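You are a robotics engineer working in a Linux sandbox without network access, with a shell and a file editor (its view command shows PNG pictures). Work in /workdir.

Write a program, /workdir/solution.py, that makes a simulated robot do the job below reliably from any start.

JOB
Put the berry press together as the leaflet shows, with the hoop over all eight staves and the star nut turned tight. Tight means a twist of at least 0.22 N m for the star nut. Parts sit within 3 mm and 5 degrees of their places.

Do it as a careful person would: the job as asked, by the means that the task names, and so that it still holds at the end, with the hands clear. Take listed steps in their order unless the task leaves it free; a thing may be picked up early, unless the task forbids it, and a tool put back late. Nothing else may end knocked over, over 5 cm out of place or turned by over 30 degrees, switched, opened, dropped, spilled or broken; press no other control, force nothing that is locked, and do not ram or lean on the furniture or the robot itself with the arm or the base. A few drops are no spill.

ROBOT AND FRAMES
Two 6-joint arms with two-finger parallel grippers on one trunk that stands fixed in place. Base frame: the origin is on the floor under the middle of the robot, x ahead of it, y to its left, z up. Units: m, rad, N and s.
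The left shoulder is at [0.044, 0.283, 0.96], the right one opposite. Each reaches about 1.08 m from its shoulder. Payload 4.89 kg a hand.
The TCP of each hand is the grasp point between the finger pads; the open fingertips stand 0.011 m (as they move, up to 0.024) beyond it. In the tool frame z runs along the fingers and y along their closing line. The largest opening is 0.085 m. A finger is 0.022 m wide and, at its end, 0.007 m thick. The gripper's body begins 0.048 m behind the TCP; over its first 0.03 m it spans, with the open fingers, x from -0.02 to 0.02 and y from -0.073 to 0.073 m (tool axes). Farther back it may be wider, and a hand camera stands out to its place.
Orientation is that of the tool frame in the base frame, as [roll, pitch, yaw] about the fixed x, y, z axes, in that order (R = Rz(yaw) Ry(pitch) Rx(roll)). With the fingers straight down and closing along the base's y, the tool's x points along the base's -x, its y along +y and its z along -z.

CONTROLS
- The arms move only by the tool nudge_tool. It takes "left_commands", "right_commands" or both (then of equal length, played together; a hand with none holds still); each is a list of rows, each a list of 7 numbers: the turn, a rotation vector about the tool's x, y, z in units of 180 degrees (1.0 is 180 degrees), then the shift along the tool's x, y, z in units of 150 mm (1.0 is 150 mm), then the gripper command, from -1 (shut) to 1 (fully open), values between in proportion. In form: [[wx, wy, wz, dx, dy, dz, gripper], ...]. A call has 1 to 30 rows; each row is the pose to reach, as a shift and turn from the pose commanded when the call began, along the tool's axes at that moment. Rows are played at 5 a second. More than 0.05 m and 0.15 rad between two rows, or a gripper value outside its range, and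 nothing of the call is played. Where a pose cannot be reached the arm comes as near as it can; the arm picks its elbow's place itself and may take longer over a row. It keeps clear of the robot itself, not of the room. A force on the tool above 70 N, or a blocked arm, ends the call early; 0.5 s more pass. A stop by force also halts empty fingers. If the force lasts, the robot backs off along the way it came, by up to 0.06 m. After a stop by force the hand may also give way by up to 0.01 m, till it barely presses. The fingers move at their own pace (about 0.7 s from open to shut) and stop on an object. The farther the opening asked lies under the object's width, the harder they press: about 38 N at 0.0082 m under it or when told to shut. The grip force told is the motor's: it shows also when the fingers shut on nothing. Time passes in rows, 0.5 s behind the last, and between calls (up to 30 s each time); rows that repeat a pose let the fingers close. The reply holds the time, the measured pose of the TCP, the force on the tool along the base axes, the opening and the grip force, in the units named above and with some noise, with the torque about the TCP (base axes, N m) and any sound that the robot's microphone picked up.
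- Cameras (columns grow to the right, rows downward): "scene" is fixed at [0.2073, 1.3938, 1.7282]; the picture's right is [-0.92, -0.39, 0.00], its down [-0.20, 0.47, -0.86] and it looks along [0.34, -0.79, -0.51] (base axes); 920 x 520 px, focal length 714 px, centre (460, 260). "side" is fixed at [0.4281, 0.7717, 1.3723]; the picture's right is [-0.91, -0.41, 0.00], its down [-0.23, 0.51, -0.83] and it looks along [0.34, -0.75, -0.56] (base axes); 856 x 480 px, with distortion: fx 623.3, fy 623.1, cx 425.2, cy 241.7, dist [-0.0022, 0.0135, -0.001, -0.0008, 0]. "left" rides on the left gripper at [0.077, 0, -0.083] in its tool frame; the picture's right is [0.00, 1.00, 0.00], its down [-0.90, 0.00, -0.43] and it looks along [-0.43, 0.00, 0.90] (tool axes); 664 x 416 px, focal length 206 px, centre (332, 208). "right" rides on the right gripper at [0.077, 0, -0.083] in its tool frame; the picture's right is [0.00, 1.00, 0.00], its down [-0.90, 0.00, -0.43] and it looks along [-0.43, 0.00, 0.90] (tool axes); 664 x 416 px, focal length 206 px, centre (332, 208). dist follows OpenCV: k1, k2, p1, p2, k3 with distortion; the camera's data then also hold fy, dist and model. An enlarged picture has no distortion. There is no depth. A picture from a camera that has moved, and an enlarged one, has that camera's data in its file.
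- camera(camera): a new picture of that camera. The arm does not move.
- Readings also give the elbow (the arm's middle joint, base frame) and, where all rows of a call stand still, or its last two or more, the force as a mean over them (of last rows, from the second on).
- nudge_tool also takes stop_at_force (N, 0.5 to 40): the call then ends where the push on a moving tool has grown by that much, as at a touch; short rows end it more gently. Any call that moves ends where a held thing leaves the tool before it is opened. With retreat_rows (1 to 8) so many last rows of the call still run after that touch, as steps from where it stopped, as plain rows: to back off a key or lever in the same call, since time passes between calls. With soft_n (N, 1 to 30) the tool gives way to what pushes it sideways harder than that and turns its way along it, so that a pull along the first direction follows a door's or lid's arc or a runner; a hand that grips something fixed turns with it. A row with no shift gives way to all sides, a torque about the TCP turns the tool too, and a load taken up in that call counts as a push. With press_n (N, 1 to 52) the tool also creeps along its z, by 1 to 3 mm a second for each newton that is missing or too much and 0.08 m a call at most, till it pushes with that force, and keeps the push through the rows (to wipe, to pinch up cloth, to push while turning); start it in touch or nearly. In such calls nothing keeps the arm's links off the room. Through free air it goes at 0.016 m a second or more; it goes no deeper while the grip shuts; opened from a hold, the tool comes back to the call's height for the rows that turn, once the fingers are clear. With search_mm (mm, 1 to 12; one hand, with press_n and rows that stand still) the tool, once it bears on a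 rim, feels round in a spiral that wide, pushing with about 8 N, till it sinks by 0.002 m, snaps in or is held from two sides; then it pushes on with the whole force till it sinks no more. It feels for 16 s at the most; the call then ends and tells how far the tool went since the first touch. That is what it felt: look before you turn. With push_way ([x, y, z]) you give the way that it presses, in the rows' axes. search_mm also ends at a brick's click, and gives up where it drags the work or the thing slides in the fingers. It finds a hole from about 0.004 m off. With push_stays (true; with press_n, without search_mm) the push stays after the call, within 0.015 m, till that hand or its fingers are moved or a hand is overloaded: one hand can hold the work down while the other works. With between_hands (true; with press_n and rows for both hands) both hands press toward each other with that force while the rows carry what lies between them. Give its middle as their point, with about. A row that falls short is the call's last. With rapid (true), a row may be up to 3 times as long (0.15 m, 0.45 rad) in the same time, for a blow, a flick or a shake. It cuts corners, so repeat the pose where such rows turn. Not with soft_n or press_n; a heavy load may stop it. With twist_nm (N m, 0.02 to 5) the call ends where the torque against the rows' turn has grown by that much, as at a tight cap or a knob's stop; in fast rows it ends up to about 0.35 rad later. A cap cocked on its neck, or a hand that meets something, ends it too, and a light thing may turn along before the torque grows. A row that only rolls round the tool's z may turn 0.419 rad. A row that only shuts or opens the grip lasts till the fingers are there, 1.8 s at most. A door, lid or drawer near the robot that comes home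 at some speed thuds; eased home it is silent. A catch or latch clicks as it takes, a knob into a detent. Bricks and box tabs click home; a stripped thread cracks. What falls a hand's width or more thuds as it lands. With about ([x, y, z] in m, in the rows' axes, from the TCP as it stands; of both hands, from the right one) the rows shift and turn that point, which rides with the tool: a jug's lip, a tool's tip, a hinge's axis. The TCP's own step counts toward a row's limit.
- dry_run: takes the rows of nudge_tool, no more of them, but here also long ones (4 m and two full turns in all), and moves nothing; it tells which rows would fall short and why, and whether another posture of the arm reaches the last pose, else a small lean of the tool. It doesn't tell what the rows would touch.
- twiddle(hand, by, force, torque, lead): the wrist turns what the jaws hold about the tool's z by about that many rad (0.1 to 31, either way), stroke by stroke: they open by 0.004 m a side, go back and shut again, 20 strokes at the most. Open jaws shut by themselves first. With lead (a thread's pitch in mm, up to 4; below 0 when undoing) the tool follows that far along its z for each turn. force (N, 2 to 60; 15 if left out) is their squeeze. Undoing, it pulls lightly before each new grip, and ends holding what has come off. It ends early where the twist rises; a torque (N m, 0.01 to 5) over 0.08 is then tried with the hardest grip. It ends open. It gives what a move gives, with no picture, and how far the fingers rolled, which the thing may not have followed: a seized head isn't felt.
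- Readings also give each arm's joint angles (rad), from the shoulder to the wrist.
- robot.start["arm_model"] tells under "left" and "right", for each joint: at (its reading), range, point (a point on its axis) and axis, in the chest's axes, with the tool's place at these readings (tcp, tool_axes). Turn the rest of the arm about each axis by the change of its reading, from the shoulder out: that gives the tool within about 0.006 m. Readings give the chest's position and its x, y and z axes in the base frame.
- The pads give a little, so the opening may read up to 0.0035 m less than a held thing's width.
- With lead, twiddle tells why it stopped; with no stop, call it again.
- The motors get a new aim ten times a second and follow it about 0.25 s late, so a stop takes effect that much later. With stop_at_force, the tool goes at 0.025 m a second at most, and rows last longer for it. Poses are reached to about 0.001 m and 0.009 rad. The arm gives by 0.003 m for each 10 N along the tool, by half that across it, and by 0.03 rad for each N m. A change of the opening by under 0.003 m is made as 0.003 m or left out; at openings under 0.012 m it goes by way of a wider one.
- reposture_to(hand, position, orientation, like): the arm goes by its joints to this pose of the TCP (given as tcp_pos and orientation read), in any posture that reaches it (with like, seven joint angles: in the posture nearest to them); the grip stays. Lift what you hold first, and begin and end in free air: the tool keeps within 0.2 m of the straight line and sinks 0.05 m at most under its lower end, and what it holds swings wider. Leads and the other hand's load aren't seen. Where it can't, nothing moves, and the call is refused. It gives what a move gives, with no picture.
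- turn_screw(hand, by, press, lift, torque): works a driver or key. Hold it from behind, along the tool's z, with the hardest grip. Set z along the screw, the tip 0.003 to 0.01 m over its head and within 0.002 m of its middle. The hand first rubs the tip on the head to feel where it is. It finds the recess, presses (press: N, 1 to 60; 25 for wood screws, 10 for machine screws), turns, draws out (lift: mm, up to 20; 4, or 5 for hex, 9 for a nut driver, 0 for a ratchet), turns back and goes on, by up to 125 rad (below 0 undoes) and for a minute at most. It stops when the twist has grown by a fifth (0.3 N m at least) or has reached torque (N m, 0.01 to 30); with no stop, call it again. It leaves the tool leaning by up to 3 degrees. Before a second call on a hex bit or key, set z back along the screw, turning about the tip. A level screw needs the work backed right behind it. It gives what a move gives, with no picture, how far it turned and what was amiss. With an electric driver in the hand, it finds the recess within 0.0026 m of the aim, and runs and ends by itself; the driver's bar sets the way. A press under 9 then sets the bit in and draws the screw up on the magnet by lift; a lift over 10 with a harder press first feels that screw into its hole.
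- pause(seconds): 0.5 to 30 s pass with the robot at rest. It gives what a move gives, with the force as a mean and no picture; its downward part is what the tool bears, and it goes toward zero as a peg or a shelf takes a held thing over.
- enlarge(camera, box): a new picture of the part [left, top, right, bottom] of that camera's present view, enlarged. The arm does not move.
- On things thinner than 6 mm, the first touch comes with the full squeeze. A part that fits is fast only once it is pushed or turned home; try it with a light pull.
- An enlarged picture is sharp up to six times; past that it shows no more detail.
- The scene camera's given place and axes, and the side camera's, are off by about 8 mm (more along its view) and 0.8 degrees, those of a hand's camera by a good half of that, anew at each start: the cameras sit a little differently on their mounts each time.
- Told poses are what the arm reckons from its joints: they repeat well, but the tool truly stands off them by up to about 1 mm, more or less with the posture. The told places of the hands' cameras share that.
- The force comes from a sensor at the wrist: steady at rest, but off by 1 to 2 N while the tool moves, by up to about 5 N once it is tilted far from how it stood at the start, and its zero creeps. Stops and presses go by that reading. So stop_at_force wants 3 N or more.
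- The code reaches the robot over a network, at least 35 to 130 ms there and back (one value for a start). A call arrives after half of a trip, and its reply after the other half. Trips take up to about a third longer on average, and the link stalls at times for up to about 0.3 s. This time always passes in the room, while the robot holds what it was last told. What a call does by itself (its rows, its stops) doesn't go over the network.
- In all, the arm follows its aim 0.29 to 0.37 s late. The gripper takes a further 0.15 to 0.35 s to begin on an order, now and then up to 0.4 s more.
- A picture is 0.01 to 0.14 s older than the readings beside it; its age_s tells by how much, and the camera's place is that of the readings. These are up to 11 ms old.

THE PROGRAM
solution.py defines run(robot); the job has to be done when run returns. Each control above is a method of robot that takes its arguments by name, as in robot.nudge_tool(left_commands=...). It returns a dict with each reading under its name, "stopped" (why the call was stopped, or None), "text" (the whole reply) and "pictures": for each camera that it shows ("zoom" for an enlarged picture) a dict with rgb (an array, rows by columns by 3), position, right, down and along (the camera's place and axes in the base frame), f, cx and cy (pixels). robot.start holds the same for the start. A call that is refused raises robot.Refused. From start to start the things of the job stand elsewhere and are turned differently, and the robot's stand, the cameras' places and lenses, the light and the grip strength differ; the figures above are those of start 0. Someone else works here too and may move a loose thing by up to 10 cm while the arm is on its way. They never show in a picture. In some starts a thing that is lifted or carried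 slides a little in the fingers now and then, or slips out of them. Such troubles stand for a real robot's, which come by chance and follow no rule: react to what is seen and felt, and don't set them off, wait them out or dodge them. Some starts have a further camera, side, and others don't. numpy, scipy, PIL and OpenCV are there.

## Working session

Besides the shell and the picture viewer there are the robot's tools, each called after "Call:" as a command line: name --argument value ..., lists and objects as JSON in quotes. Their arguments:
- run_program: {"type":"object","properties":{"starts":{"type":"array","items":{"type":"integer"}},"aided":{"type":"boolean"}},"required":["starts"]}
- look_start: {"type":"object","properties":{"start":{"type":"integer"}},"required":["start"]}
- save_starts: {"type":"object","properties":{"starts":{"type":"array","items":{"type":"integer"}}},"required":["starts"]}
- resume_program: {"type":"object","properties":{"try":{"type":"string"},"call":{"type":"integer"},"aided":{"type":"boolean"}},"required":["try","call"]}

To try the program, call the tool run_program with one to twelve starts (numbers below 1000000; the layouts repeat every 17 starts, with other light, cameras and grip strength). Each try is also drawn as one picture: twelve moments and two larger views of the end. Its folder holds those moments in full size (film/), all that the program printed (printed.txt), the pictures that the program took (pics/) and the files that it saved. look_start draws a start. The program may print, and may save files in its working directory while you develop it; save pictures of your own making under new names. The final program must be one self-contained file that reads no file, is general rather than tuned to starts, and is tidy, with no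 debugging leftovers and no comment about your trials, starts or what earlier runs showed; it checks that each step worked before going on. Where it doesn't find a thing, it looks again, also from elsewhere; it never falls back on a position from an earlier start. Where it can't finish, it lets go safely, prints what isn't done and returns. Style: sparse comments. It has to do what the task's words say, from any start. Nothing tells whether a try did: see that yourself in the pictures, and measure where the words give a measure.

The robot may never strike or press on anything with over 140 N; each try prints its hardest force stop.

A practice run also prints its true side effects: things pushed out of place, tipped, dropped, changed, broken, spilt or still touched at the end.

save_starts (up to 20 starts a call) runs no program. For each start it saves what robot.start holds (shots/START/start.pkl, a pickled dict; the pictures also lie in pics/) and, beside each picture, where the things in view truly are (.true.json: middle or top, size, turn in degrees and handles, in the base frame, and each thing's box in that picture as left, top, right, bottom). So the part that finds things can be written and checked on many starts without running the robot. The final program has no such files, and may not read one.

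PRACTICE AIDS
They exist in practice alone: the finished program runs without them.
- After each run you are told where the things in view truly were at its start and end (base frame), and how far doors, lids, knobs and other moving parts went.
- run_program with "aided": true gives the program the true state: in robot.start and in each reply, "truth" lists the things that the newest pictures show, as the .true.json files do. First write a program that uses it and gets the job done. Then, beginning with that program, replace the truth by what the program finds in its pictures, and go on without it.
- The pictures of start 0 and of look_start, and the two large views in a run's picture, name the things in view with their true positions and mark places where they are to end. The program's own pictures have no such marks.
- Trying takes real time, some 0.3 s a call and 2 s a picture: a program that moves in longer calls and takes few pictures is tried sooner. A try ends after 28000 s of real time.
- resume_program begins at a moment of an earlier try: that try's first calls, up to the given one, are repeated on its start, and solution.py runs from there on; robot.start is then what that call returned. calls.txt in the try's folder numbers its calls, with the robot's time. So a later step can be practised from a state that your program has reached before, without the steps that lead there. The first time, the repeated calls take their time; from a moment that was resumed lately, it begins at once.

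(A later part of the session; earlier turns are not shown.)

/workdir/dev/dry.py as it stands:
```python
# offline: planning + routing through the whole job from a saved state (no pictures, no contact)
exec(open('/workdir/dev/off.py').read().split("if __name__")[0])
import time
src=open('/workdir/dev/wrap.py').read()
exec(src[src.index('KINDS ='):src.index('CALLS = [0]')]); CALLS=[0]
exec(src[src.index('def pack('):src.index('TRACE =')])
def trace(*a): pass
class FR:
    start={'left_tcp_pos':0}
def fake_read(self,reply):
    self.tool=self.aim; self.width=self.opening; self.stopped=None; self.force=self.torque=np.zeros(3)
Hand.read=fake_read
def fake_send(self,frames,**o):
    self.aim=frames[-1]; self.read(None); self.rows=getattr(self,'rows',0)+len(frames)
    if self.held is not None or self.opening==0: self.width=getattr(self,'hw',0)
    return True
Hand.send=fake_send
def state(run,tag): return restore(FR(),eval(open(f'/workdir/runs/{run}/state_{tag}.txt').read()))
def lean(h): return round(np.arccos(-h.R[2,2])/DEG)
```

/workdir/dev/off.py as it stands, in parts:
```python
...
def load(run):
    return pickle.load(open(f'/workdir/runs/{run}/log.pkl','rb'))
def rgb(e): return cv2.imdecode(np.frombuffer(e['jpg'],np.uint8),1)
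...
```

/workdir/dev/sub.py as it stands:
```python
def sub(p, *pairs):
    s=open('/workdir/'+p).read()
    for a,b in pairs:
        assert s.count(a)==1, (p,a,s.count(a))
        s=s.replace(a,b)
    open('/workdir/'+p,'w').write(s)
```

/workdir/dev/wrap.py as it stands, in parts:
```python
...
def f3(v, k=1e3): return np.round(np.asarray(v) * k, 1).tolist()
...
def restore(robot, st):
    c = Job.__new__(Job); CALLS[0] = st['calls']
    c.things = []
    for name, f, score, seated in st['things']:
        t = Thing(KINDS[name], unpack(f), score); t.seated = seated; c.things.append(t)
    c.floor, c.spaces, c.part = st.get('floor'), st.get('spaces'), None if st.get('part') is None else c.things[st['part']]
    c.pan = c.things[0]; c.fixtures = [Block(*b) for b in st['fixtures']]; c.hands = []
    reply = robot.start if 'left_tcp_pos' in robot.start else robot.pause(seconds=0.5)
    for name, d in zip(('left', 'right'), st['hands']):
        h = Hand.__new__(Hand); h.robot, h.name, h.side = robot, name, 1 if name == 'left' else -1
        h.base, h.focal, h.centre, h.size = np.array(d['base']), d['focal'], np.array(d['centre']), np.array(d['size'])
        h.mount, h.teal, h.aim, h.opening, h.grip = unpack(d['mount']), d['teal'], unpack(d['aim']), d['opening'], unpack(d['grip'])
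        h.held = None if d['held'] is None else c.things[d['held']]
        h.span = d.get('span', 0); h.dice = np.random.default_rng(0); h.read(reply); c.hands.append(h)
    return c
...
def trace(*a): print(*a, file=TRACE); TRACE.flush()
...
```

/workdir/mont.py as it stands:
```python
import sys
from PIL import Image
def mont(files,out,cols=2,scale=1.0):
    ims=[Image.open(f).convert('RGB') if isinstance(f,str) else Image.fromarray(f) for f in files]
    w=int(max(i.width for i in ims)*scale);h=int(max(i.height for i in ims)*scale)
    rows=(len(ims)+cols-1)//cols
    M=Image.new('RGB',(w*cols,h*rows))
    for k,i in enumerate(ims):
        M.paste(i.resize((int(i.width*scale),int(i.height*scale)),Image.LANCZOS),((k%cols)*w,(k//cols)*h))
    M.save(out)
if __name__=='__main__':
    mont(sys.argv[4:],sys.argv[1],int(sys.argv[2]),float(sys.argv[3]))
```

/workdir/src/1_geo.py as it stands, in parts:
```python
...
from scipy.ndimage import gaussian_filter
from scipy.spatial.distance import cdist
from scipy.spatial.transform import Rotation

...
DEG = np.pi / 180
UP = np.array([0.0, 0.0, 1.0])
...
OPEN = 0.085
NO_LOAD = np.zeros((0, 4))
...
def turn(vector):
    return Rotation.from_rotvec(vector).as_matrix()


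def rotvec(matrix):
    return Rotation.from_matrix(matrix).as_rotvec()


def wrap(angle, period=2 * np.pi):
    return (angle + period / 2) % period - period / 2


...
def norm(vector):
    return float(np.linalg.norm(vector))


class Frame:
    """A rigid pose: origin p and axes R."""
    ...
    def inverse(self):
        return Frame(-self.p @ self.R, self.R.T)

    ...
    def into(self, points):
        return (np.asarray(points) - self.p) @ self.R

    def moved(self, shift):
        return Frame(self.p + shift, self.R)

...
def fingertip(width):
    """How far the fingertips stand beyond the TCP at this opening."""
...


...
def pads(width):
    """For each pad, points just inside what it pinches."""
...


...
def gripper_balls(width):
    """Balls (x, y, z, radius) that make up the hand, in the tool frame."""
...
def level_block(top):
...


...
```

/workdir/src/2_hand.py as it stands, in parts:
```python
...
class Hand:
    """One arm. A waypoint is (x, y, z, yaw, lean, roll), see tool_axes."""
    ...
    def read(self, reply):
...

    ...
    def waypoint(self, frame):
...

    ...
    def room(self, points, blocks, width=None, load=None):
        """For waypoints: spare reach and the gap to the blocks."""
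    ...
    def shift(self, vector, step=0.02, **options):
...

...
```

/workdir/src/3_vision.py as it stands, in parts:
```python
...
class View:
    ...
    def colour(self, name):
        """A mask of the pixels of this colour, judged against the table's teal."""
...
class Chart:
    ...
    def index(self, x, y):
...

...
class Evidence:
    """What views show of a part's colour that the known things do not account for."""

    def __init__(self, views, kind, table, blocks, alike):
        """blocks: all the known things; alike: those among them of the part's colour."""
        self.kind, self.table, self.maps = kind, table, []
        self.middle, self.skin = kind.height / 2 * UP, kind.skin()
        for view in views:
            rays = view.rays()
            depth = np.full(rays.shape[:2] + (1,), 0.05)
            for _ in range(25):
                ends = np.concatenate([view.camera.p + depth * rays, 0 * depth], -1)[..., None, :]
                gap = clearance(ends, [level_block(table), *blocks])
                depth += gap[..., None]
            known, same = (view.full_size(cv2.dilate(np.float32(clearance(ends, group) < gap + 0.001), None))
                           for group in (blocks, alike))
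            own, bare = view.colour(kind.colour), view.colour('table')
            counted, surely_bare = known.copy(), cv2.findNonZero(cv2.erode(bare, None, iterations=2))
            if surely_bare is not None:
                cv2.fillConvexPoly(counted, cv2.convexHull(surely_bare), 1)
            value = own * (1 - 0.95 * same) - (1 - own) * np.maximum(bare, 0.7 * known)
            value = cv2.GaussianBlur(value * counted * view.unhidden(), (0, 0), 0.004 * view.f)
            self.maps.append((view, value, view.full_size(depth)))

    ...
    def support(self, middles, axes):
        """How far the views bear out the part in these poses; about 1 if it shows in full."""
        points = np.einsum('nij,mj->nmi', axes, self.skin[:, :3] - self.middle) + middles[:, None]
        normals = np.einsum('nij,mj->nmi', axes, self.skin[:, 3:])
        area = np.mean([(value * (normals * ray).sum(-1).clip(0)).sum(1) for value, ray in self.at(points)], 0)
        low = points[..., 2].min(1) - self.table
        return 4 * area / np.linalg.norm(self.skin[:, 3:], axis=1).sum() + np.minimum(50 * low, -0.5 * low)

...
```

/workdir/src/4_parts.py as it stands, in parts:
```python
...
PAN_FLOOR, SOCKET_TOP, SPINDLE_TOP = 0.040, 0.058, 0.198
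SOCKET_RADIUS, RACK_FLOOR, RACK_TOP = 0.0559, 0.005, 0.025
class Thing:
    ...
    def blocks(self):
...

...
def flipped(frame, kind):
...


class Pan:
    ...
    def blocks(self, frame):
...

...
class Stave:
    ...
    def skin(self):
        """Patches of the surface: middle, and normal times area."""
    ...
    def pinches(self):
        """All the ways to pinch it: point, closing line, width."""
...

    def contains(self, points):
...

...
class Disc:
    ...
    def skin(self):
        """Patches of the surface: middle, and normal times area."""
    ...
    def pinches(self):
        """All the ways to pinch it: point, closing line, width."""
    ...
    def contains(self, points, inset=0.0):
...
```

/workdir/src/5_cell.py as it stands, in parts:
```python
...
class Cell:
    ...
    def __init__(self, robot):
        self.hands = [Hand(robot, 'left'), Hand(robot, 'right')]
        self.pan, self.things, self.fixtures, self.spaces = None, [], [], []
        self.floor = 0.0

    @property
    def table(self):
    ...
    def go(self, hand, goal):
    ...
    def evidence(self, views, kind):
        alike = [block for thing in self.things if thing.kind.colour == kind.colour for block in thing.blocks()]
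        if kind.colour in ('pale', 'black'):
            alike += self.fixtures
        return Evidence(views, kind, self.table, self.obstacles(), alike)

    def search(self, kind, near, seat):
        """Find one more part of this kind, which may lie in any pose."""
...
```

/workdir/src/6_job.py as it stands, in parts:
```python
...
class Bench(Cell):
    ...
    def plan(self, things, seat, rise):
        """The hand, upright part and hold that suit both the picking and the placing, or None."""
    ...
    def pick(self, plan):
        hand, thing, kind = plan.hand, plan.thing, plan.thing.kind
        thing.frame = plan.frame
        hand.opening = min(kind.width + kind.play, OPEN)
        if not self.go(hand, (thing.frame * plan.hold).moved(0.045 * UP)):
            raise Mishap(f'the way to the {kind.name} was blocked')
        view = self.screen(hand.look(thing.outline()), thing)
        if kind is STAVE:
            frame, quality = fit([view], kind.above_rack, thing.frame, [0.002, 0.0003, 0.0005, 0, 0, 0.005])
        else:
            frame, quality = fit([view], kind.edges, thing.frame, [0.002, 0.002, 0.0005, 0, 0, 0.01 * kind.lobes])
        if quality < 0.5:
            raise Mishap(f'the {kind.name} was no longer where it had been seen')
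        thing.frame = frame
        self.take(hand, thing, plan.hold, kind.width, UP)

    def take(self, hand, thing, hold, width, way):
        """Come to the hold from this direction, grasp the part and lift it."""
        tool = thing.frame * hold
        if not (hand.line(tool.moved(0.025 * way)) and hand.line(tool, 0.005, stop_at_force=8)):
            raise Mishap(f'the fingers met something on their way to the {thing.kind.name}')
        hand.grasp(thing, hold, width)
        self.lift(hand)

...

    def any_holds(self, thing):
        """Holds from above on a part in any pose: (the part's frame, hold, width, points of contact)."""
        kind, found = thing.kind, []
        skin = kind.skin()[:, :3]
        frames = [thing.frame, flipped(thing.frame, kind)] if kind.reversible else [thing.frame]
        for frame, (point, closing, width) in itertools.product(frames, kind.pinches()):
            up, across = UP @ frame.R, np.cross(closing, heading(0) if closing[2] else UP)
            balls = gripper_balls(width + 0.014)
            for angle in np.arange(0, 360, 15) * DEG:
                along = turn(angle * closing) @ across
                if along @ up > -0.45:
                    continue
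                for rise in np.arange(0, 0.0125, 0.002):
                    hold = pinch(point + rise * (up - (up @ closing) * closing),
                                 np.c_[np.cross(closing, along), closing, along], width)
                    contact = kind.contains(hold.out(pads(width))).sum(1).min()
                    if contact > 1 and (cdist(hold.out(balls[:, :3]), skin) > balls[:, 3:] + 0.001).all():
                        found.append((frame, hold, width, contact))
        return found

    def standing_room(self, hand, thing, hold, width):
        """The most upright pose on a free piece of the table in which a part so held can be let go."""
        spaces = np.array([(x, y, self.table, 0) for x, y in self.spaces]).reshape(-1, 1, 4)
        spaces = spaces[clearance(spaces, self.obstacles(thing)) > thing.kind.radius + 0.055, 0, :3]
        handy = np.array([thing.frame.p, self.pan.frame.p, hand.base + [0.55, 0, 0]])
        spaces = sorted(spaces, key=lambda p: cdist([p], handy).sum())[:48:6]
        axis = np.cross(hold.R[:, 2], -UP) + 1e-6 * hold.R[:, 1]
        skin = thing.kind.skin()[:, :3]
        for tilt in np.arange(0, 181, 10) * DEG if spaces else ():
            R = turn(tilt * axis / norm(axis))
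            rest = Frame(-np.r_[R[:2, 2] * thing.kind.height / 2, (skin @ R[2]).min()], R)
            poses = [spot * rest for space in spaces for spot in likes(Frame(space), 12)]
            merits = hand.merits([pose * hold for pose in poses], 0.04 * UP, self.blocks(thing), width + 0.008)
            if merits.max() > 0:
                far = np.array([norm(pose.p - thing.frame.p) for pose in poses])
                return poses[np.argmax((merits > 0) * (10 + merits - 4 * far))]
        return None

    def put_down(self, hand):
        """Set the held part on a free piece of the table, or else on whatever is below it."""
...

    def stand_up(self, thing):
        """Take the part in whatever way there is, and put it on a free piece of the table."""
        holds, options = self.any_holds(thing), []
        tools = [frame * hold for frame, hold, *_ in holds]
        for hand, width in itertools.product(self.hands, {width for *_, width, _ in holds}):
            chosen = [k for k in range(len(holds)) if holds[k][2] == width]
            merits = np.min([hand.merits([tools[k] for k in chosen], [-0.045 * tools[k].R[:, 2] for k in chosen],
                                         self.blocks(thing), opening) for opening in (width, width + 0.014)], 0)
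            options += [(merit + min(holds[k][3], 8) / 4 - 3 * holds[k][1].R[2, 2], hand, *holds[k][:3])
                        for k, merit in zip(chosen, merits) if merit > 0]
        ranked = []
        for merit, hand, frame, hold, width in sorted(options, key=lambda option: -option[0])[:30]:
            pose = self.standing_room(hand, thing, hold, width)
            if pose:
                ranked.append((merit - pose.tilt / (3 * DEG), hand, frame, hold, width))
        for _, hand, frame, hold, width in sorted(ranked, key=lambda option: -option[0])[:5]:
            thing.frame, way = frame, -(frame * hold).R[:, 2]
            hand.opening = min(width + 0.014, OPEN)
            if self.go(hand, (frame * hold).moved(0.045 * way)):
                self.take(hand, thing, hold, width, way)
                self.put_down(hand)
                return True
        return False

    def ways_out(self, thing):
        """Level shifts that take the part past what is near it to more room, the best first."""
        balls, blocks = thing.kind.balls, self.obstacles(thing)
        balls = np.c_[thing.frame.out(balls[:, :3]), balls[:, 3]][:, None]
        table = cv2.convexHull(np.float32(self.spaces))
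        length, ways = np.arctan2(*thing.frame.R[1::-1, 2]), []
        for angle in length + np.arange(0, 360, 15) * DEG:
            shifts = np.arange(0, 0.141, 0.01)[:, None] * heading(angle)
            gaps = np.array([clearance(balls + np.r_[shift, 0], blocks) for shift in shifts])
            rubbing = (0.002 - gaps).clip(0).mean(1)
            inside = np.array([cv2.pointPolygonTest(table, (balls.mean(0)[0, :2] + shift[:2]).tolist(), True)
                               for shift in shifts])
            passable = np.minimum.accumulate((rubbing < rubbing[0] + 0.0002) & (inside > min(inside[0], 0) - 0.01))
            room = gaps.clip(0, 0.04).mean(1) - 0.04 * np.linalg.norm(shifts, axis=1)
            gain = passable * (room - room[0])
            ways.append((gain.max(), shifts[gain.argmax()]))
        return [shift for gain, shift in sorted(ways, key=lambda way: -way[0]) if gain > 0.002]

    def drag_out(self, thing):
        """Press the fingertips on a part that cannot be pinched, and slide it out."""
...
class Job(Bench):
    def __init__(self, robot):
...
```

```bash
cd /workdir && python3 - <<'E'
exec(open('/workdir/dev/off.py').read().split("if __name__")[0])
import re
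ims=[]
for s in (25,26,28,37):
    L=load(f'021_start{s}')
    t=open(f'runs/021_start{s}/trace.txt').read()
    n=int(re.findall(r'FOUND.*pic (\d+)',t)[-1])
    for k in (n-2,n-1,n): ims.append(cv2.resize(rgb(L[k]),(664,416),interpolation=cv2.INTER_AREA))
mont(ims,'/tmp/m.png',3,.9)
E
```

```text
(no output)
```

View /tmp/m.png

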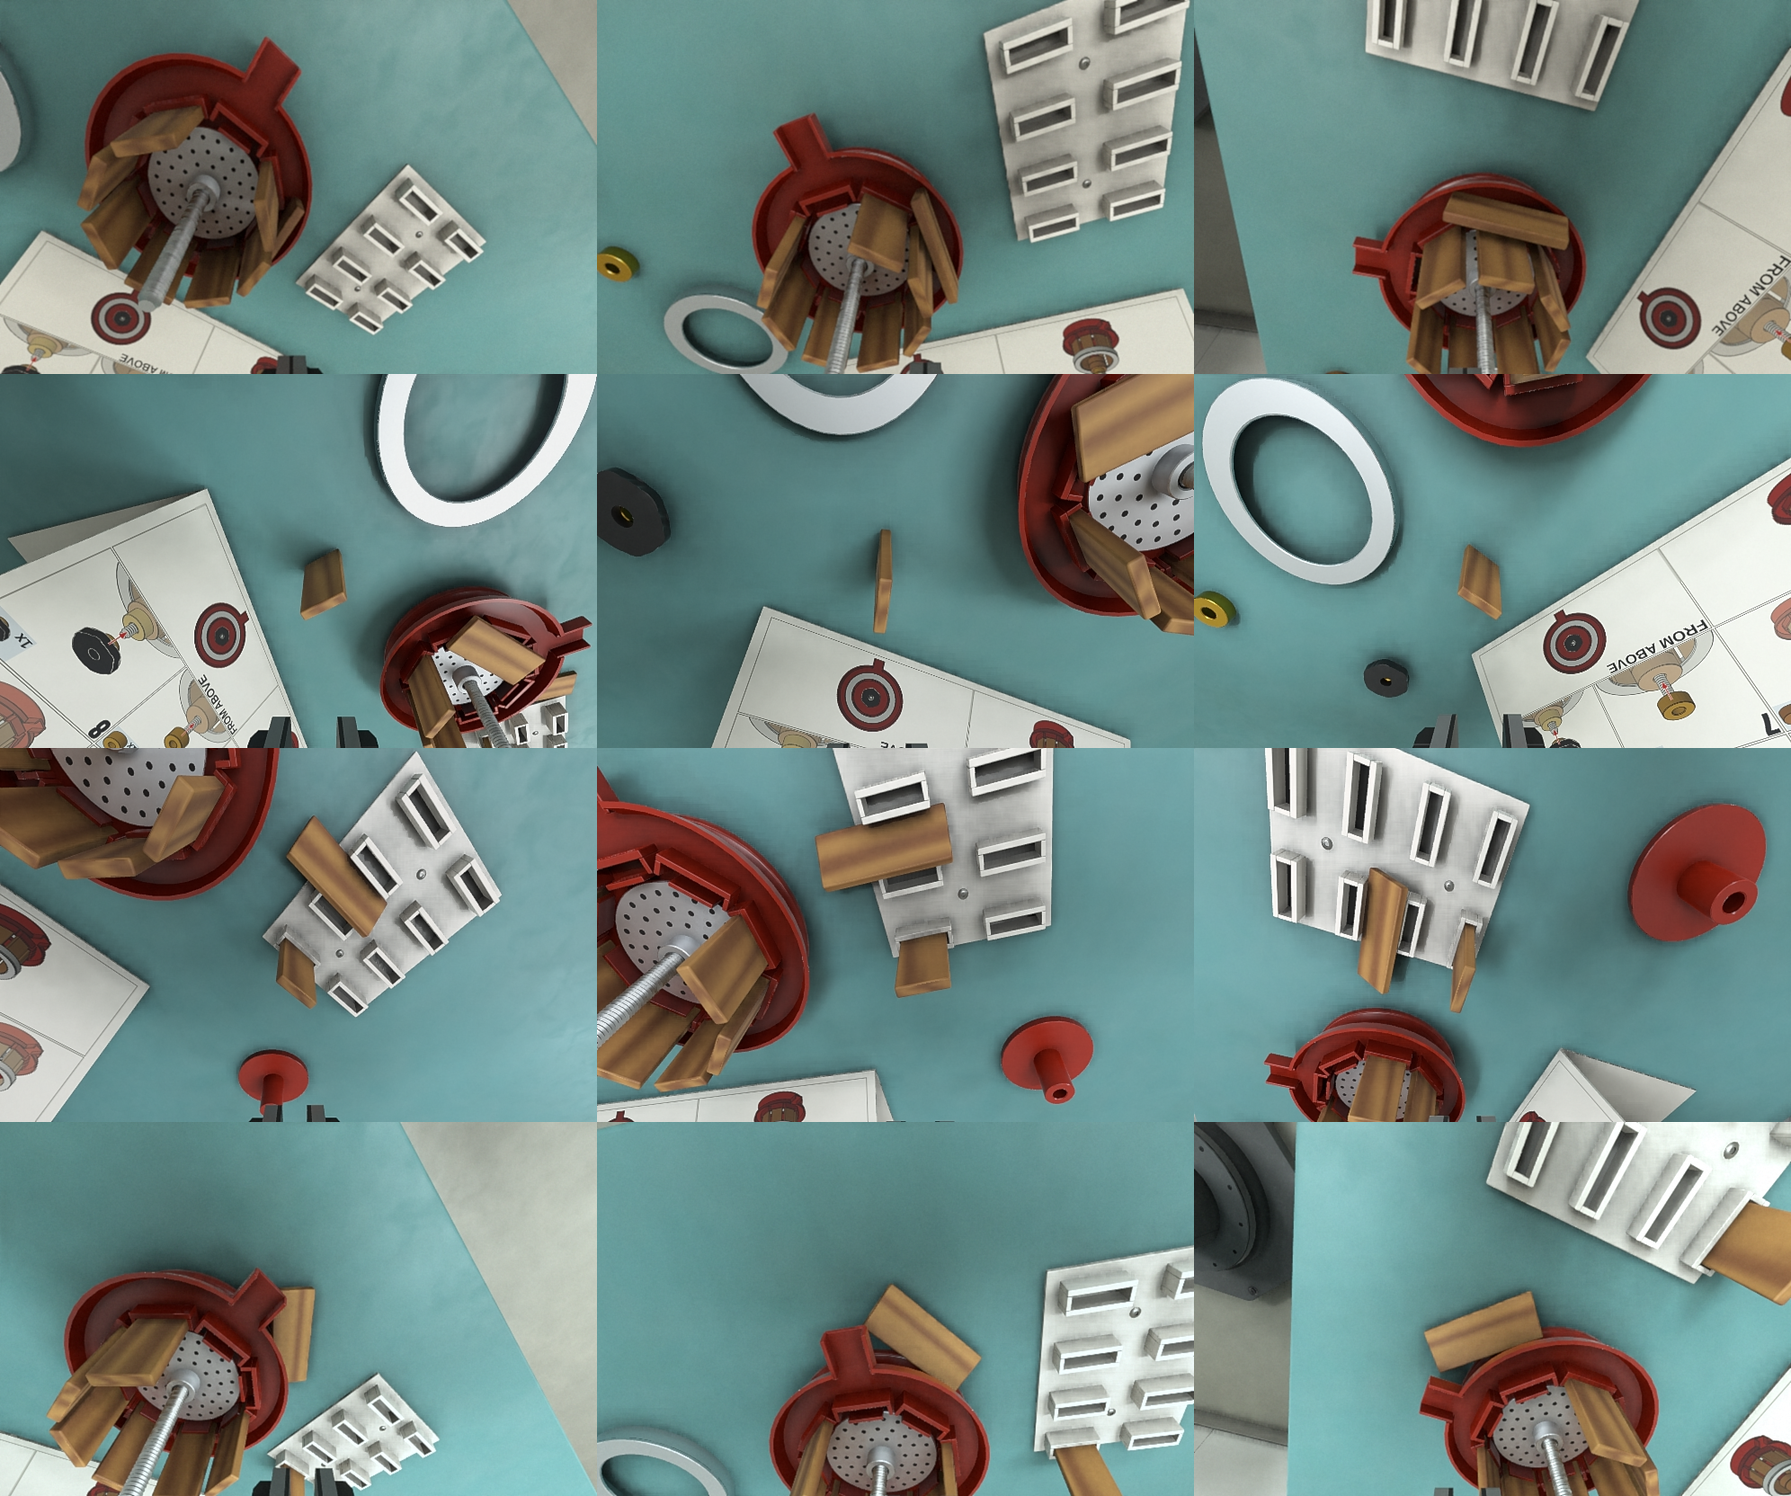

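```bash
cd /workdir && ls runs/021_start25 runs/021_start26 runs/021_start28 runs/021_start37 | grep -c stand_up; cat > /tmp/a1.py <<'E'
__name__='x'
exec(open('/workdir/dev/dry.py').read())
from scipy.spatial import cKDTree
import re
def dense(c,thing,N=60000,margin=0.010,slack=0.0):
    dice=np.random.default_rng(0); kind=thing.kind
    out=[]
    for k in (0,1):
        width=2*kind.half[k]
        closing=np.eye(3)[k]; across=np.cross(closing,UP)
        ang=dice.uniform(0,2*np.pi,N); sign=dice.choice([-1,1],N)
        along=turn(ang[:,None]*closing)@across; cl=sign[:,None]*closing
        R=np.stack([np.cross(cl,along),cl,along],-1)
        R=turn(dice.normal(0,slack+1e-9,(N,3)))@R
        pt=kind.half*UP+dice.uniform(-1,1,(N,3))*(kind.half+0.01)*(1-closing)+closing*dice.uniform(-1,1,(N,1))*(margin/2-0.001)
        p=pt-R[:,:,2]*(fingertip(width)-0.01)
        keep=(R[:,:,2]@(UP@thing.frame.R)<-0.35); R,p=R[keep],p[keep]
        pp=np.einsum('nij,smj->nsmi',R,pads(width))+p[:,None,None]; pp[...,k]=0
        contact=kind.contains(pp).sum(2).min(1)
        keep=contact>1; R,p,contact=R[keep],p[keep],contact[keep]
        balls=gripper_balls(width+margin)
        cen=np.einsum('nij,kj->nki',R,balls[:,:3])+p[:,None]
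        d=np.linalg.norm((abs(cen-kind.half*UP)-kind.half).clip(0),axis=-1)-balls[:,3]
        keep=d.min(1)>-0.001; R,p,contact=R[keep],p[keep],contact[keep]
        tools=[thing.frame*Frame(a,b) for a,b in zip(p,R)]
        for hand in c.hands:
            pts=np.array([hand.waypoint(t) for t in tools])
            spare,gap=hand.room(pts,c.blocks(thing),width+margin,NO_LOAD)
            ok=spare>0.003
            if ok.any():
                j=np.argmax(np.where(ok,gap,-1)); out.append((f'w{width*1e3:.0f}',hand.name[0],'gap',f3(gap[j]),'lean',lean(tools[j]),'con',int(contact[j]),'n>0',int((ok&(gap>0)).sum())))
    return out
if __name__=='x':
  for run,tag in (('25','stand_up22'),('25','stand_up26'),('26','stand_up16'),('26','stand_up18'),('28','stand_up5'),('37','stand_up3')):
    c=state('021_start'+run,tag); t=c.part
    print(run,tag,f3(c.pan.frame.into(t.frame.out(.045*UP))),'up in stave',np.round(UP@t.frame.R,2))
    for slack in (0,0.15):
        for o in dense(c,t,slack=slack): print('   ',slack,*o)
E
python3 /tmp/a1.py
```

```text
34
25 stand_up22 [4.9, 68.2, 64.0] up in stave [-0.    0.99  0.17]Traceback (most recent call last):
  File "/tmp/a1.py", line 38, in <module>
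    for o in dense(c,t,slack=slack): print('   ',slack,*o)
             ~~~~~^^^^^^^^^^^^^^^^^
  File "/tmp/a1.py", line 28, in dense
    spare,gap=hand.room(pts,c.blocks(thing),width+margin,NO_LOAD)
              ~~~~~~~~~^^^^^^^^^^^^^^^^^^^^^^^^^^^^^^^^^^^^^^^^^^
  File "<string>", line 251, in room
  File "<string>", line 226, in posture
IndexError: too many indices for array: array is 1-dimensional, but 2 were indexed
```

```bash
cd /workdir && sed -i 's/^        tools=\[thing/        if not len(p): continue\n        tools=[thing/' /tmp/a1.py && python3 /tmp/a1.py
```

```text
25 stand_up22 [4.9, 68.2, 64.0] up in stave [-0.    0.99  0.17]
    0 w8 l gap 2.1 lean 31 con 2 n>0 10
    0 w8 r gap 2.1 lean 31 con 2 n>0 10
    0.15 w8 l gap 5.0 lean 23 con 2 n>0 24
    0.15 w8 r gap 2.4 lean 33 con 2 n>0 14
    0.15 w36 l gap -3.6 lean 69 con 2 n>0 0
    0.15 w36 r gap -18.0 lean 65 con 4 n>0 0
25 stand_up26 [1.6, 69.1, 64.8] up in stave [0.05 0.98 0.17]
    0 w8 l gap 1.9 lean 31 con 2 n>0 15
    0 w8 r gap 1.9 lean 31 con 2 n>0 16
    0.15 w8 l gap 4.7 lean 21 con 2 n>0 34
    0.15 w8 r gap 3.0 lean 34 con 2 n>0 17
    0.15 w36 l gap -1.8 lean 69 con 2 n>0 0
    0.15 w36 r gap -21.0 lean 69 con 2 n>0 0
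26 stand_up16 [-1.3, -29.6, 68.1] up in stave [-0.76  0.61  0.24]
    0 w8 l gap 3.3 lean 50 con 2 n>0 12
    0 w8 r gap 3.4 lean 50 con 2 n>0 31
    0 w36 l gap -0.4 lean 37 con 2 n>0 0
    0 w36 r gap -0.4 lean 37 con 2 n>0 0
    0.15 w8 l gap 3.8 lean 52 con 2 n>0 11
    0.15 w8 r gap 4.8 lean 45 con 3 n>0 37
    0.15 w36 l gap -0.3 lean 39 con 2 n>0 0
    0.15 w36 r gap 1.9 lean 21 con 2 n>0 1
26 stand_up18 [-11.4, -29.9, 64.0] up in stave [ 0.93 -0.32  0.15]
    0 w8 l gap -16.0 lean 69 con 7 n>0 0
    0 w8 r gap -16.0 lean 69 con 7 n>0 0
    0 w36 l gap 1.7 lean 20 con 3 n>0 8
    0 w36 r gap 1.7 lean 20 con 3 n>0 8
    0.15 w8 l gap -4.6 lean 52 con 2 n>0 0
    0.15 w8 r gap -3.9 lean 69 con 4 n>0 0
    0.15 w36 l gap 2.2 lean 14 con 3 n>0 8
    0.15 w36 r gap 2.2 lean 14 con 3 n>0 9
28 stand_up5 [-27.9, 156.0, 19.6] up in stave [-0.77 -0.64  0.01]
    0 w8 l gap 2.7 lean 56 con 3 n>0 2
    0 w8 r gap -17.0 lean 65 con 6 n>0 0
    0 w36 l gap 4.0 lean 40 con 3 n>0 126
    0 w36 r gap 4.0 lean 40 con 3 n>0 126
    0.15 w8 l gap 16.0 lean 32 con 4 n>0 86
    0.15 w8 r gap -7.0 lean 42 con 16 n>0 0
    0.15 w36 l gap 6.4 lean 24 con 2 n>0 111
    0.15 w36 r gap 6.4 lean 24 con 2 n>0 111
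37 stand_up3 [-83.0, 51.5, 18.2] up in stave [-0.63 -0.78  0.05]
    0 w8 l gap -7.0 lean 55 con 2 n>0 0
    0 w8 r gap -7.0 lean 55 con 2 n>0 0
    0 w36 l gap -4.7 lean 57 con 2 n>0 0
    0 w36 r gap -4.7 lean 57 con 2 n>0 0
    0.15 w8 l gap -7.0 lean 52 con 2 n>0 0
    0.15 w8 r gap -7.0 lean 39 con 3 n>0 0
    0.15 w36 l gap -4.6 lean 48 con 3 n>0 0
    0.15 w36 r gap -5.7 lean 56 con 2 n>0 0
```

```bash
cd /workdir && cat dev/sub.py && python3 - <<'E'
exec(open('dev/sub.py').read())
sub('src/3_vision.py',
("""    def __init__(self, views, kind, table, blocks, alike):
        \"\"\"blocks: all the known things; alike: those among them of the part's colour.\"\"\"
        self.kind, self.table, self.maps = kind, table, []""",
"""    def __init__(self, views, kind, pan, blocks, alike):
        \"\"\"blocks: all the known things; alike: those among them of the part's colour.\"\"\"
        self.kind, self.pan, self.table, self.maps = kind, pan, pan.p[2], []"""),
("[level_block(table), *blocks]","[level_block(self.table), *blocks]"),
("""        low = points[..., 2].min(1) - self.table
""","""        in_pan = np.linalg.norm(self.pan.into(points)[..., :2], axis=-1) < SOCKET_RADIUS
        low = (points[..., 2] - PAN_FLOOR * in_pan).min(1) - self.table
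"""))
sub('src/5_cell.py',("Evidence(views, kind, self.table, self","Evidence(views, kind, self.pan.frame, self"))
sub('src/1_geo.py',("from scipy.spatial.distance import cdist\n","from scipy.spatial import KDTree\nfrom scipy.spatial.distance import cdist\n"))
s=open('src/6_job.py').read()
a=s.index("    def any_holds("); b=s.index("    def standing_room(")
s=s[:a]+'''    def any_holds(self, thing, point, closing, width, count):
        """Random holds from above near one pinch of a part in any pose.

        Yields the hold, the pose in which the open fingers come (it may be a little askew), and a merit.
        """
        def at(R, p, points):
            return np.einsum('nij,...j->n...i', R, points) + p.reshape(-1, *[1] * (points.ndim - 1), 3)

        kind, balls = thing.kind, gripper_balls(width + 0.012)
        along, spread = np.cross(closing, self.dice.normal(0, 1, (2, count, 3)))
        along /= np.linalg.norm(along, axis=1)[:, None]
        R = np.stack(np.broadcast_arrays(np.cross(closing, along), closing, along), -1)
        p = point + 0.012 * spread - along * (fingertip(width) - 0.01)
        contact = kind.contains(at(R, p, pads(width))).sum(2).min(1)
        askew = self.dice.normal(0, 1, (count, 4)) * self.dice.uniform(0, 1, (count, 1))
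        open_R, open_p = turn(0.15 * askew[:, :3]) @ R, p + 0.003 * askew[:, 3:] * closing
        good = np.flatnonzero((contact > 1) & (open_R[:, :, 2] @ thing.frame.R[2] < -0.4))
        gaps = KDTree(kind.skin()[:, :3]).query(at(open_R[good], open_p[good], balls[:, :3]))[0] - balls[:, 3]
        for k in good[(gaps > 0.001).all(1)]:
            yield Frame(p[k], R[k]), Frame(open_p[k], open_R[k]), min(contact[k], 8) / 4 - norm(askew[k])

'''+s[b:]
a=s.index("    def stand_up("); b=s.index("    def ways_out(")
s=s[:a]+'''    def stand_up(self, thing):
        """Take the part in whatever way there is, and put it on a free piece of the table."""
        kind, options = thing.kind, []
        for point, closing, width in kind.pinches():
            holds = list(self.any_holds(thing, point, closing, width, 120000 // len(kind.pinches())))
            tools = [thing.frame * approach for _, approach, _ in holds]
            for hand in self.hands if holds else ():
                merits = np.min([hand.merits(tools, [-0.045 * tool.R[:, 2] for tool in tools], self.blocks(thing),
                                             opening) for opening in (width, width + 0.012)], 0)
                for (hold, _, firmness), tool, merit in zip(holds, tools, merits):
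                    frame = flipped(thing.frame, kind) if kind.reversible and hold.R[2, 2] > 0 else thing.frame
                    hold = frame.inverse() * thing.frame * hold
                    options += [(merit + firmness - 3 * hold.R[2, 2], hand, frame, tool, hold, width)] * (merit > 0)
        ranked = []
        for merit, hand, frame, tool, hold, width in sorted(options, key=lambda option: -option[0])[:60:2]:
            pose = self.standing_room(hand, thing, hold, width)
            if pose:
                ranked.append((merit - pose.tilt / (3 * DEG), hand, frame, tool, hold, width))
        for _, hand, frame, tool, hold, width in sorted(ranked, key=lambda option: -option[0])[:5]:
            hand.opening = min(width + 0.012, OPEN)
            if self.go(hand, tool.moved(-0.045 * tool.R[:, 2])):
                thing.frame = frame
                self.take(hand, thing, tool, hold, width, -tool.R[:, 2])
                self.put_down(hand)
                return True
        return False

'''+s[b:]
open('src/6_job.py','w').write(s)
sub('src/6_job.py',
("self.take(hand, thing, plan.hold, kind.width, UP)","self.take(hand, thing, frame * plan.hold, plan.hold, kind.width, UP)"),
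('''    def take(self, hand, thing, hold, width, way):
        """Come to the hold from this direction, grasp the part and lift it."""
        tool = thing.frame * hold
''','''    def take(self, hand, thing, tool, hold, width, way):
        """Come to the tool pose from this direction, grasp the part and lift it."""
'''))
sub('src/5_cell.py',("        self.floor = 0.0\n","        self.floor, self.dice = 0.0, np.random.default_rng(0)\n"))
sub('dev/wrap.py',("    c.things = []\n","    c.things = []; c.dice = np.random.default_rng(0)\n"))
E
cat > dev/rescue2.py <<'E'
# offline: stand_up / drag_out planning on saved states.  usage: rescue2.py RUNGLOB [TAGREGEX]
import sys,re,glob,os
__name__='x'
exec(open('/workdir/dev/dry.py').read())
from multiprocessing import Pool
def one(path):
    run,tag=path.split('/')[-2],path.split('/')[-1][6:-4]
    c=state(run,tag); thing=c.part; t1=time.time()
    out=[run[4:],tag,thing.kind.name[:9],f3(c.pan.frame.into(thing.frame.out(thing.kind.height/2*UP)),1e2),'up',np.round(UP@thing.frame.R,1).tolist()]
    def take(hand,thing,tool,hold,width,way):
        hand.aim=tool; hand.held,hand.grip,hand.span=thing,hold.inverse(),width; hand.hw=width; hand.opening=0
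        d=(thing.frame*hold).inverse()*tool
        gap=hand.room(hand.waypoint(tool)[None],c.blocks(thing),width+.012,NO_LOAD)[1][0]
        out.extend([hand.name[0],'w',round(width*1e3),'lean',lean(hand.aim),'askew',f3(norm(d.p)),round(norm(rotvec(d.R))/DEG),'con',int(thing.kind.contains(hold.out(pads(width))).sum(1).min()),'gap',f3(gap)]); hand.shift(.03*UP)
    c.take=take; c.measure_held=lambda hand:True
    def send(self,frames,**o):
        if 'press_n' in o: out.extend(['drag',f3(frames[-1].p-self.aim.p),'lean',lean(self.aim)])
        fake_send(self,frames)
        if self.held: self.held.frame=self.aim*self.grip
        return True
    Hand.send=send
    try:
        if c.stand_up(thing): out+=['-> tilt',round(thing.frame.tilt/DEG)]
        elif not c.drag_out(thing): out+=['NONE']
    except Trouble as e: out+=[str(e)]
    return ' '.join(map(str,out+['%.0fs'%(time.time()-t1)]))
paths=[p for p in sorted(glob.glob(f'/workdir/runs/{sys.argv[1]}/state_stand_up*.txt')) if len(sys.argv)<3 or re.search(sys.argv[2],p)]
from concurrent.futures import ThreadPoolExecutor
import subprocess
if len(paths)==1: print(one(paths[0]))
else:
    def child(p): return subprocess.run([sys.executable,sys.argv[0],p.split('/')[-2],p.split('/')[-1]],capture_output=True,text=True,env=dict(os.environ,OMP_NUM_THREADS='1',OPENBLAS_NUM_THREADS='1'))
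    for r in ThreadPoolExecutor(os.cpu_count()).map(child,paths): print((r.stdout+r.stderr[-400:]).strip(),flush=True)
E
nproc; time python3 dev/rescue2.py '021_start2[5-8]'; python3 dev/rescue2.py '021_start37'
```

```text
def sub(p, *pairs):
    s=open('/workdir/'+p).read()
    for a,b in pairs:
        assert s.count(a)==1, (p,a,s.count(a))
        s=s.replace(a,b)
    open('/workdir/'+p,'w').write(s)
2
st):
  File "/workdir/dev/rescue2.py", line 30, in <module>
    if len(paths)==1: print(one(paths[0]))
                            ~~~^^^^^^^^^^
  File "/workdir/dev/rescue2.py", line 23, in one
    if c.stand_up(thing): out+=['-> tilt',round(thing.frame.tilt/DEG)]
       ~~~~~~~~~~^^^^^^^
  File "<string>", line 1401, in stand_up
TypeError: can't multiply sequence by non-int of type 'numpy.bool'
st):
  File "/workdir/dev/rescue2.py", line 30, in <module>
    if len(paths)==1: print(one(paths[0]))
                            ~~~^^^^^^^^^^
  File "/workdir/dev/rescue2.py", line 23, in one
    if c.stand_up(thing): out+=['-> tilt',round(thing.frame.tilt/DEG)]
       ~~~~~~~~~~^^^^^^^
  File "<string>", line 1401, in stand_up
TypeError: can't multiply sequence by non-int of type 'numpy.bool'
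st):
  File "/workdir/dev/rescue2.py", line 30, in <module>
    if len(paths)==1: print(one(paths[0]))
                            ~~~^^^^^^^^^^
  File "/workdir/dev/rescue2.py", line 23, in one
    if c.stand_up(thing): out+=['-> tilt',round(thing.frame.tilt/DEG)]
       ~~~~~~~~~~^^^^^^^
  File "<string>", line 1401, in stand_up
TypeError: can't multiply sequence by non-int of type 'numpy.bool'
st):
  File "/workdir/dev/rescue2.py", line 30, in <module>
    if len(paths)==1: print(one(paths[0]))
                            ~~~^^^^^^^^^^
  File "/workdir/dev/rescue2.py", line 23, in one
    if c.stand_up(thing): out+=['-> tilt',round(thing.frame.tilt/DEG)]
       ~~~~~~~~~~^^^^^^^
  File "<string>", line 1401, in stand_up
TypeError: can't multiply sequence by non-int of type 'numpy.bool'
st):
  File "/workdir/dev/rescue2.py", line 30, in <module>
    if len(paths)==1: print(one(paths[0]))
                            ~~~^^^^^^^^^^
  File "/workdir/dev/rescue2.py", line 23, in one
    if c.stand_up(thing): out+=['-> tilt',round(thing.frame.tilt/DEG)]
       ~~~~~~~~~~^^^^^^^
  File "<string>", line 1401, in stand_up
TypeError: can't multiply sequence by non-int of type 'numpy.bool'
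st):
  File "/workdir/dev/rescue2.py", line 30, in <module>
    if len(paths)==1: print(one(paths[0]))
                            ~~~^^^^^^^^^^
  File "/workdir/dev/rescue2.py", line 23, in one
    if c.stand_up(thing): out+=['-> tilt',round(thing.frame.tilt/DEG)]
       ~~~~~~~~~~^^^^^^^
  File "<string>", line 1401, in stand_up
TypeError: can't multiply sequence by non-int of type 'numpy.bool'
st):
  File "/workdir/dev/rescue2.py", line 30, in <module>
    if len(paths)==1: print(one(paths[0]))
                            ~~~^^^^^^^^^^
  File "/workdir/dev/rescue2.py", line 23, in one
    if c.stand_up(thing): out+=['-> tilt',round(thing.frame.tilt/DEG)]
       ~~~~~~~~~~^^^^^^^
  File "<string>", line 1401, in stand_up
TypeError: can't multiply sequence by non-int of type 'numpy.bool'
st):
  File "/workdir/dev/rescue2.py", line 30, in <module>
    if len(paths)==1: print(one(paths[0]))
                            ~~~^^^^^^^^^^
  File "/workdir/dev/rescue2.py", line 23, in one
    if c.stand_up(thing): out+=['-> tilt',round(thing.frame.tilt/DEG)]
       ~~~~~~~~~~^^^^^^^
  File "<string>", line 1401, in stand_up
TypeError: can't multiply sequence by non-int of type 'numpy.bool'
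st):
  File "/workdir/dev/rescue2.py", line 30, in <module>
    if len(paths)==1: print(one(paths[0]))
                            ~~~^^^^^^^^^^
  File "/workdir/dev/rescue2.py", line 23, in one
    if c.stand_up(thing): out+=['-> tilt',round(thing.frame.tilt/DEG)]
       ~~~~~~~~~~^^^^^^^
  File "<string>", line 1401, in stand_up
TypeError: can't multiply sequence by non-int of type 'numpy.bool'
st):
  File "/workdir/dev/rescue2.py", line 30, in <module>
    if len(paths)==1: print(one(paths[0]))
                            ~~~^^^^^^^^^^
  File "/workdir/dev/rescue2.py", line 23, in one
    if c.stand_up(thing): out+=['-> tilt',round(thing.frame.tilt/DEG)]
       ~~~~~~~~~~^^^^^^^
  File "<string>", line 1401, in stand_up
TypeError: can't multiply sequence by non-int of type 'numpy.bool'
st):
  File "/workdir/dev/rescue2.py", line 30, in <module>
    if len(paths)==1: print(one(paths[0]))
                            ~~~^^^^^^^^^^
  File "/workdir/dev/rescue2.py", line 23, in one
    if c.stand_up(thing): out+=['-> tilt',round(thing.frame.tilt/DEG)]
       ~~~~~~~~~~^^^^^^^
  File "<string>", line 1401, in stand_up
TypeError: can't multiply sequence by non-int of type 'numpy.bool'
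st):
  File "/workdir/dev/rescue2.py", line 30, in <module>
    if len(paths)==1: print(one(paths[0]))
                            ~~~^^^^^^^^^^
  File "/workdir/dev/rescue2.py", line 23, in one
    if c.stand_up(thing): out+=['-> tilt',round(thing.frame.tilt/DEG)]
       ~~~~~~~~~~^^^^^^^
  File "<string>", line 1401, in stand_up
TypeError: can't multiply sequence by non-int of type 'numpy.bool'
st):
  File "/workdir/dev/rescue2.py", line 30, in <module>
    if len(paths)==1: print(one(paths[0]))
                            ~~~^^^^^^^^^^
  File "/workdir/dev/rescue2.py", line 23, in one
    if c.stand_up(thing): out+=['-> tilt',round(thing.frame.tilt/DEG)]
       ~~~~~~~~~~^^^^^^^
  File "<string>", line 1401, in stand_up
TypeError: can't multiply sequence by non-int of type 'numpy.bool'
st):
  File "/workdir/dev/rescue2.py", line 30, in <module>
    if len(paths)==1: print(one(paths[0]))
                            ~~~^^^^^^^^^^
  File "/workdir/dev/rescue2.py", line 23, in one
    if c.stand_up(thing): out+=['-> tilt',round(thing.frame.tilt/DEG)]
       ~~~~~~~~~~^^^^^^^
  File "<string>", line 1401, in stand_up
TypeError: can't multiply sequence by non-int of type 'numpy.bool'
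st):
  File "/workdir/dev/rescue2.py", line 30, in <module>
    if len(paths)==1: print(one(paths[0]))
                            ~~~^^^^^^^^^^
  File "/workdir/dev/rescue2.py", line 23, in one
    if c.stand_up(thing): out+=['-> tilt',round(thing.frame.tilt/DEG)]
       ~~~~~~~~~~^^^^^^^
  File "<string>", line 1401, in stand_up
TypeError: can't multiply sequence by non-int of type 'numpy.bool'
st):
  File "/workdir/dev/rescue2.py", line 30, in <module>
    if len(paths)==1: print(one(paths[0]))
                            ~~~^^^^^^^^^^
  File "/workdir/dev/rescue2.py", line 23, in one
    if c.stand_up(thing): out+=['-> tilt',round(thing.frame.tilt/DEG)]
       ~~~~~~~~~~^^^^^^^
  File "<string>", line 1401, in stand_up
TypeError: can't multiply sequence by non-int of type 'numpy.bool'
st):
  File "/workdir/dev/rescue2.py", line 30, in <module>
    if len(paths)==1: print(one(paths[0]))
                            ~~~^^^^^^^^^^
  File "/workdir/dev/rescue2.py", line 23, in one
    if c.stand_up(thing): out+=['-> tilt',round(thing.frame.tilt/DEG)]
       ~~~~~~~~~~^^^^^^^
  File "<string>", line 1401, in stand_up
TypeError: can't multiply sequence by non-int of type 'numpy.bool'
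st):
  File "/workdir/dev/rescue2.py", line 30, in <module>
    if len(paths)==1: print(one(paths[0]))
                            ~~~^^^^^^^^^^
  File "/workdir/dev/rescue2.py", line 23, in one
    if c.stand_up(thing): out+=['-> tilt',round(thing.frame.tilt/DEG)]
       ~~~~~~~~~~^^^^^^^
  File "<string>", line 1401, in stand_up
TypeError: can't multiply sequence by non-int of type 'numpy.bool'
st):
  File "/workdir/dev/rescue2.py", line 30, in <module>
    if len(paths)==1: print(one(paths[0]))
                            ~~~^^^^^^^^^^
  File "/workdir/dev/rescue2.py", line 23, in one
    if c.stand_up(thing): out+=['-> tilt',round(thing.frame.tilt/DEG)]
       ~~~~~~~~~~^^^^^^^
  File "<string>", line 1401, in stand_up
TypeError: can't multiply sequence by non-int of type 'numpy.bool'
st):
  File "/workdir/dev/rescue2.py", line 30, in <module>
    if len(paths)==1: print(one(paths[0]))
                            ~~~^^^^^^^^^^
  File "/workdir/dev/rescue2.py", line 23, in one
    if c.stand_up(thing): out+=['-> tilt',round(thing.frame.tilt/DEG)]
       ~~~~~~~~~~^^^^^^^
  File "<string>", line 1401, in stand_up
TypeError: can't multiply sequence by non-int of type 'numpy.bool'
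st):
  File "/workdir/dev/rescue2.py", line 30, in <module>
    if len(paths)==1: print(one(paths[0]))
                            ~~~^^^^^^^^^^
  File "/workdir/dev/rescue2.py", line 23, in one
    if c.stand_up(thing): out+=['-> tilt',round(thing.frame.tilt/DEG)]
       ~~~~~~~~~~^^^^^^^
  File "<string>", line 1401, in stand_up
TypeError: can't multiply sequence by non-int of type 'numpy.bool'
st):
  File "/workdir/dev/rescue2.py", line 30, in <module>
    if len(paths)==1: print(one(paths[0]))
                            ~~~^^^^^^^^^^
  File "/workdir/dev/rescue2.py", line 23, in one
    if c.stand_up(thing): out+=['-> tilt',round(thing.frame.tilt/DEG)]
       ~~~~~~~~~~^^^^^^^
  File "<string>", line 1401, in stand_up
TypeError: can't multiply sequence by non-int of type 'numpy.bool'
st):
  File "/workdir/dev/rescue2.py", line 30, in <module>
    if len(paths)==1: print(one(paths[0]))
                            ~~~^^^^^^^^^^
  File "/workdir/dev/rescue2.py", line 23, in one
    if c.stand_up(thing): out+=['-> tilt',round(thing.frame.tilt/DEG)]
       ~~~~~~~~~~^^^^^^^
  File "<string>", line 1401, in stand_up
TypeError: can't multiply sequence by non-int of type 'numpy.bool'
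st):
  File "/workdir/dev/rescue2.py", line 30, in <module>
    if len(paths)==1: print(one(paths[0]))
                            ~~~^^^^^^^^^^
  File "/workdir/dev/rescue2.py", line 23, in one
    if c.stand_up(thing): out+=['-> tilt',round(thing.frame.tilt/DEG)]
       ~~~~~~~~~~^^^^^^^
  File "<string>", line 1401, in stand_up
TypeError: can't multiply sequence by non-int of type 'numpy.bool'
st):
  File "/workdir/dev/rescue2.py", line 30, in <module>
    if len(paths)==1: print(one(paths[0]))
                            ~~~^^^^^^^^^^
  File "/workdir/dev/rescue2.py", line 23, in one
    if c.stand_up(thing): out+=['-> tilt',round(thing.frame.tilt/DEG)]
       ~~~~~~~~~~^^^^^^^
  File "<string>", line 1401, in stand_up
TypeError: can't multiply sequence by non-int of type 'numpy.bool'
st):
  File "/workdir/dev/rescue2.py", line 30, in <module>
    if len(paths)==1: print(one(paths[0]))
                            ~~~^^^^^^^^^^
  File "/workdir/dev/rescue2.py", line 23, in one
    if c.stand_up(thing): out+=['-> tilt',round(thing.frame.tilt/DEG)]
       ~~~~~~~~~~^^^^^^^
  File "<string>", line 1401, in stand_up
TypeError: can't multiply sequence by non-int of type 'numpy.bool'
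st):
  File "/workdir/dev/rescue2.py", line 30, in <module>
    if len(paths)==1: print(one(paths[0]))
                            ~~~^^^^^^^^^^
  File "/workdir/dev/rescue2.py", line 23, in one
    if c.stand_up(thing): out+=['-> tilt',round(thing.frame.tilt/DEG)]
       ~~~~~~~~~~^^^^^^^
  File "<string>", line 1401, in stand_up
TypeError: can't multiply sequence by non-int of type 'numpy.bool'
st):
  File "/workdir/dev/rescue2.py", line 30, in <module>
    if len(paths)==1: print(one(paths[0]))
                            ~~~^^^^^^^^^^
  File "/workdir/dev/rescue2.py", line 23, in one
    if c.stand_up(thing): out+=['-> tilt',round(thing.frame.tilt/DEG)]
       ~~~~~~~~~~^^^^^^^
  File "<string>", line 1401, in stand_up
TypeError: can't multiply sequence by non-int of type 'numpy.bool'
st):
  File "/workdir/dev/rescue2.py", line 30, in <module>
    if len(paths)==1: print(one(paths[0]))
                            ~~~^^^^^^^^^^
  File "/workdir/dev/rescue2.py", line 23, in one
    if c.stand_up(thing): out+=['-> tilt',round(thing.frame.tilt/DEG)]
       ~~~~~~~~~~^^^^^^^
  File "<string>", line 1401, in stand_up
TypeError: can't multiply sequence by non-int of type 'numpy.bool'
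st):
  File "/workdir/dev/rescue2.py", line 30, in <module>
    if len(paths)==1: print(one(paths[0]))
                            ~~~^^^^^^^^^^
  File "/workdir/dev/rescue2.py", line 23, in one
    if c.stand_up(thing): out+=['-> tilt',round(thing.frame.tilt/DEG)]
       ~~~~~~~~~~^^^^^^^
  File "<string>", line 1401, in stand_up
TypeError: can't multiply sequence by non-int of type 'numpy.bool'
st):
  File "/workdir/dev/rescue2.py", line 30, in <module>
    if len(paths)==1: print(one(paths[0]))
                            ~~~^^^^^^^^^^
  File "/workdir/dev/rescue2.py", line 23, in one
    if c.stand_up(thing): out+=['-> tilt',round(thing.frame.tilt/DEG)]
       ~~~~~~~~~~^^^^^^^
  File "<string>", line 1401, in stand_up
TypeError: can't multiply sequence by non-int of type 'numpy.bool'
st):
  File "/workdir/dev/rescue2.py", line 30, in <module>
    if len(paths)==1: print(one(paths[0]))
                            ~~~^^^^^^^^^^
  File "/workdir/dev/rescue2.py", line 23, in one
    if c.stand_up(thing): out+=['-> tilt',round(thing.frame.tilt/DEG)]
       ~~~~~~~~~~^^^^^^^
  File "<string>", line 1401, in stand_up
TypeError: can't multiply sequence by non-int of type 'numpy.bool'
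st):
  File "/workdir/dev/rescue2.py", line 30, in <module>
    if len(paths)==1: print(one(paths[0]))
                            ~~~^^^^^^^^^^
  File "/workdir/dev/rescue2.py", line 23, in one
    if c.stand_up(thing): out+=['-> tilt',round(thing.frame.tilt/DEG)]
       ~~~~~~~~~~^^^^^^^
  File "<string>", line 1401, in stand_up
TypeError: can't multiply sequence by non-int of type 'numpy.bool'
st):
  File "/workdir/dev/rescue2.py", line 30, in <module>
    if len(paths)==1: print(one(paths[0]))
                            ~~~^^^^^^^^^^
  File "/workdir/dev/rescue2.py", line 23, in one
    if c.stand_up(thing): out+=['-> tilt',round(thing.frame.tilt/DEG)]
       ~~~~~~~~~~^^^^^^^
  File "<string>", line 1401, in stand_up
TypeError: can't multiply sequence by non-int of type 'numpy.bool'
real	0m22.444s
user	0m42.030s
sys	0m1.916s
```

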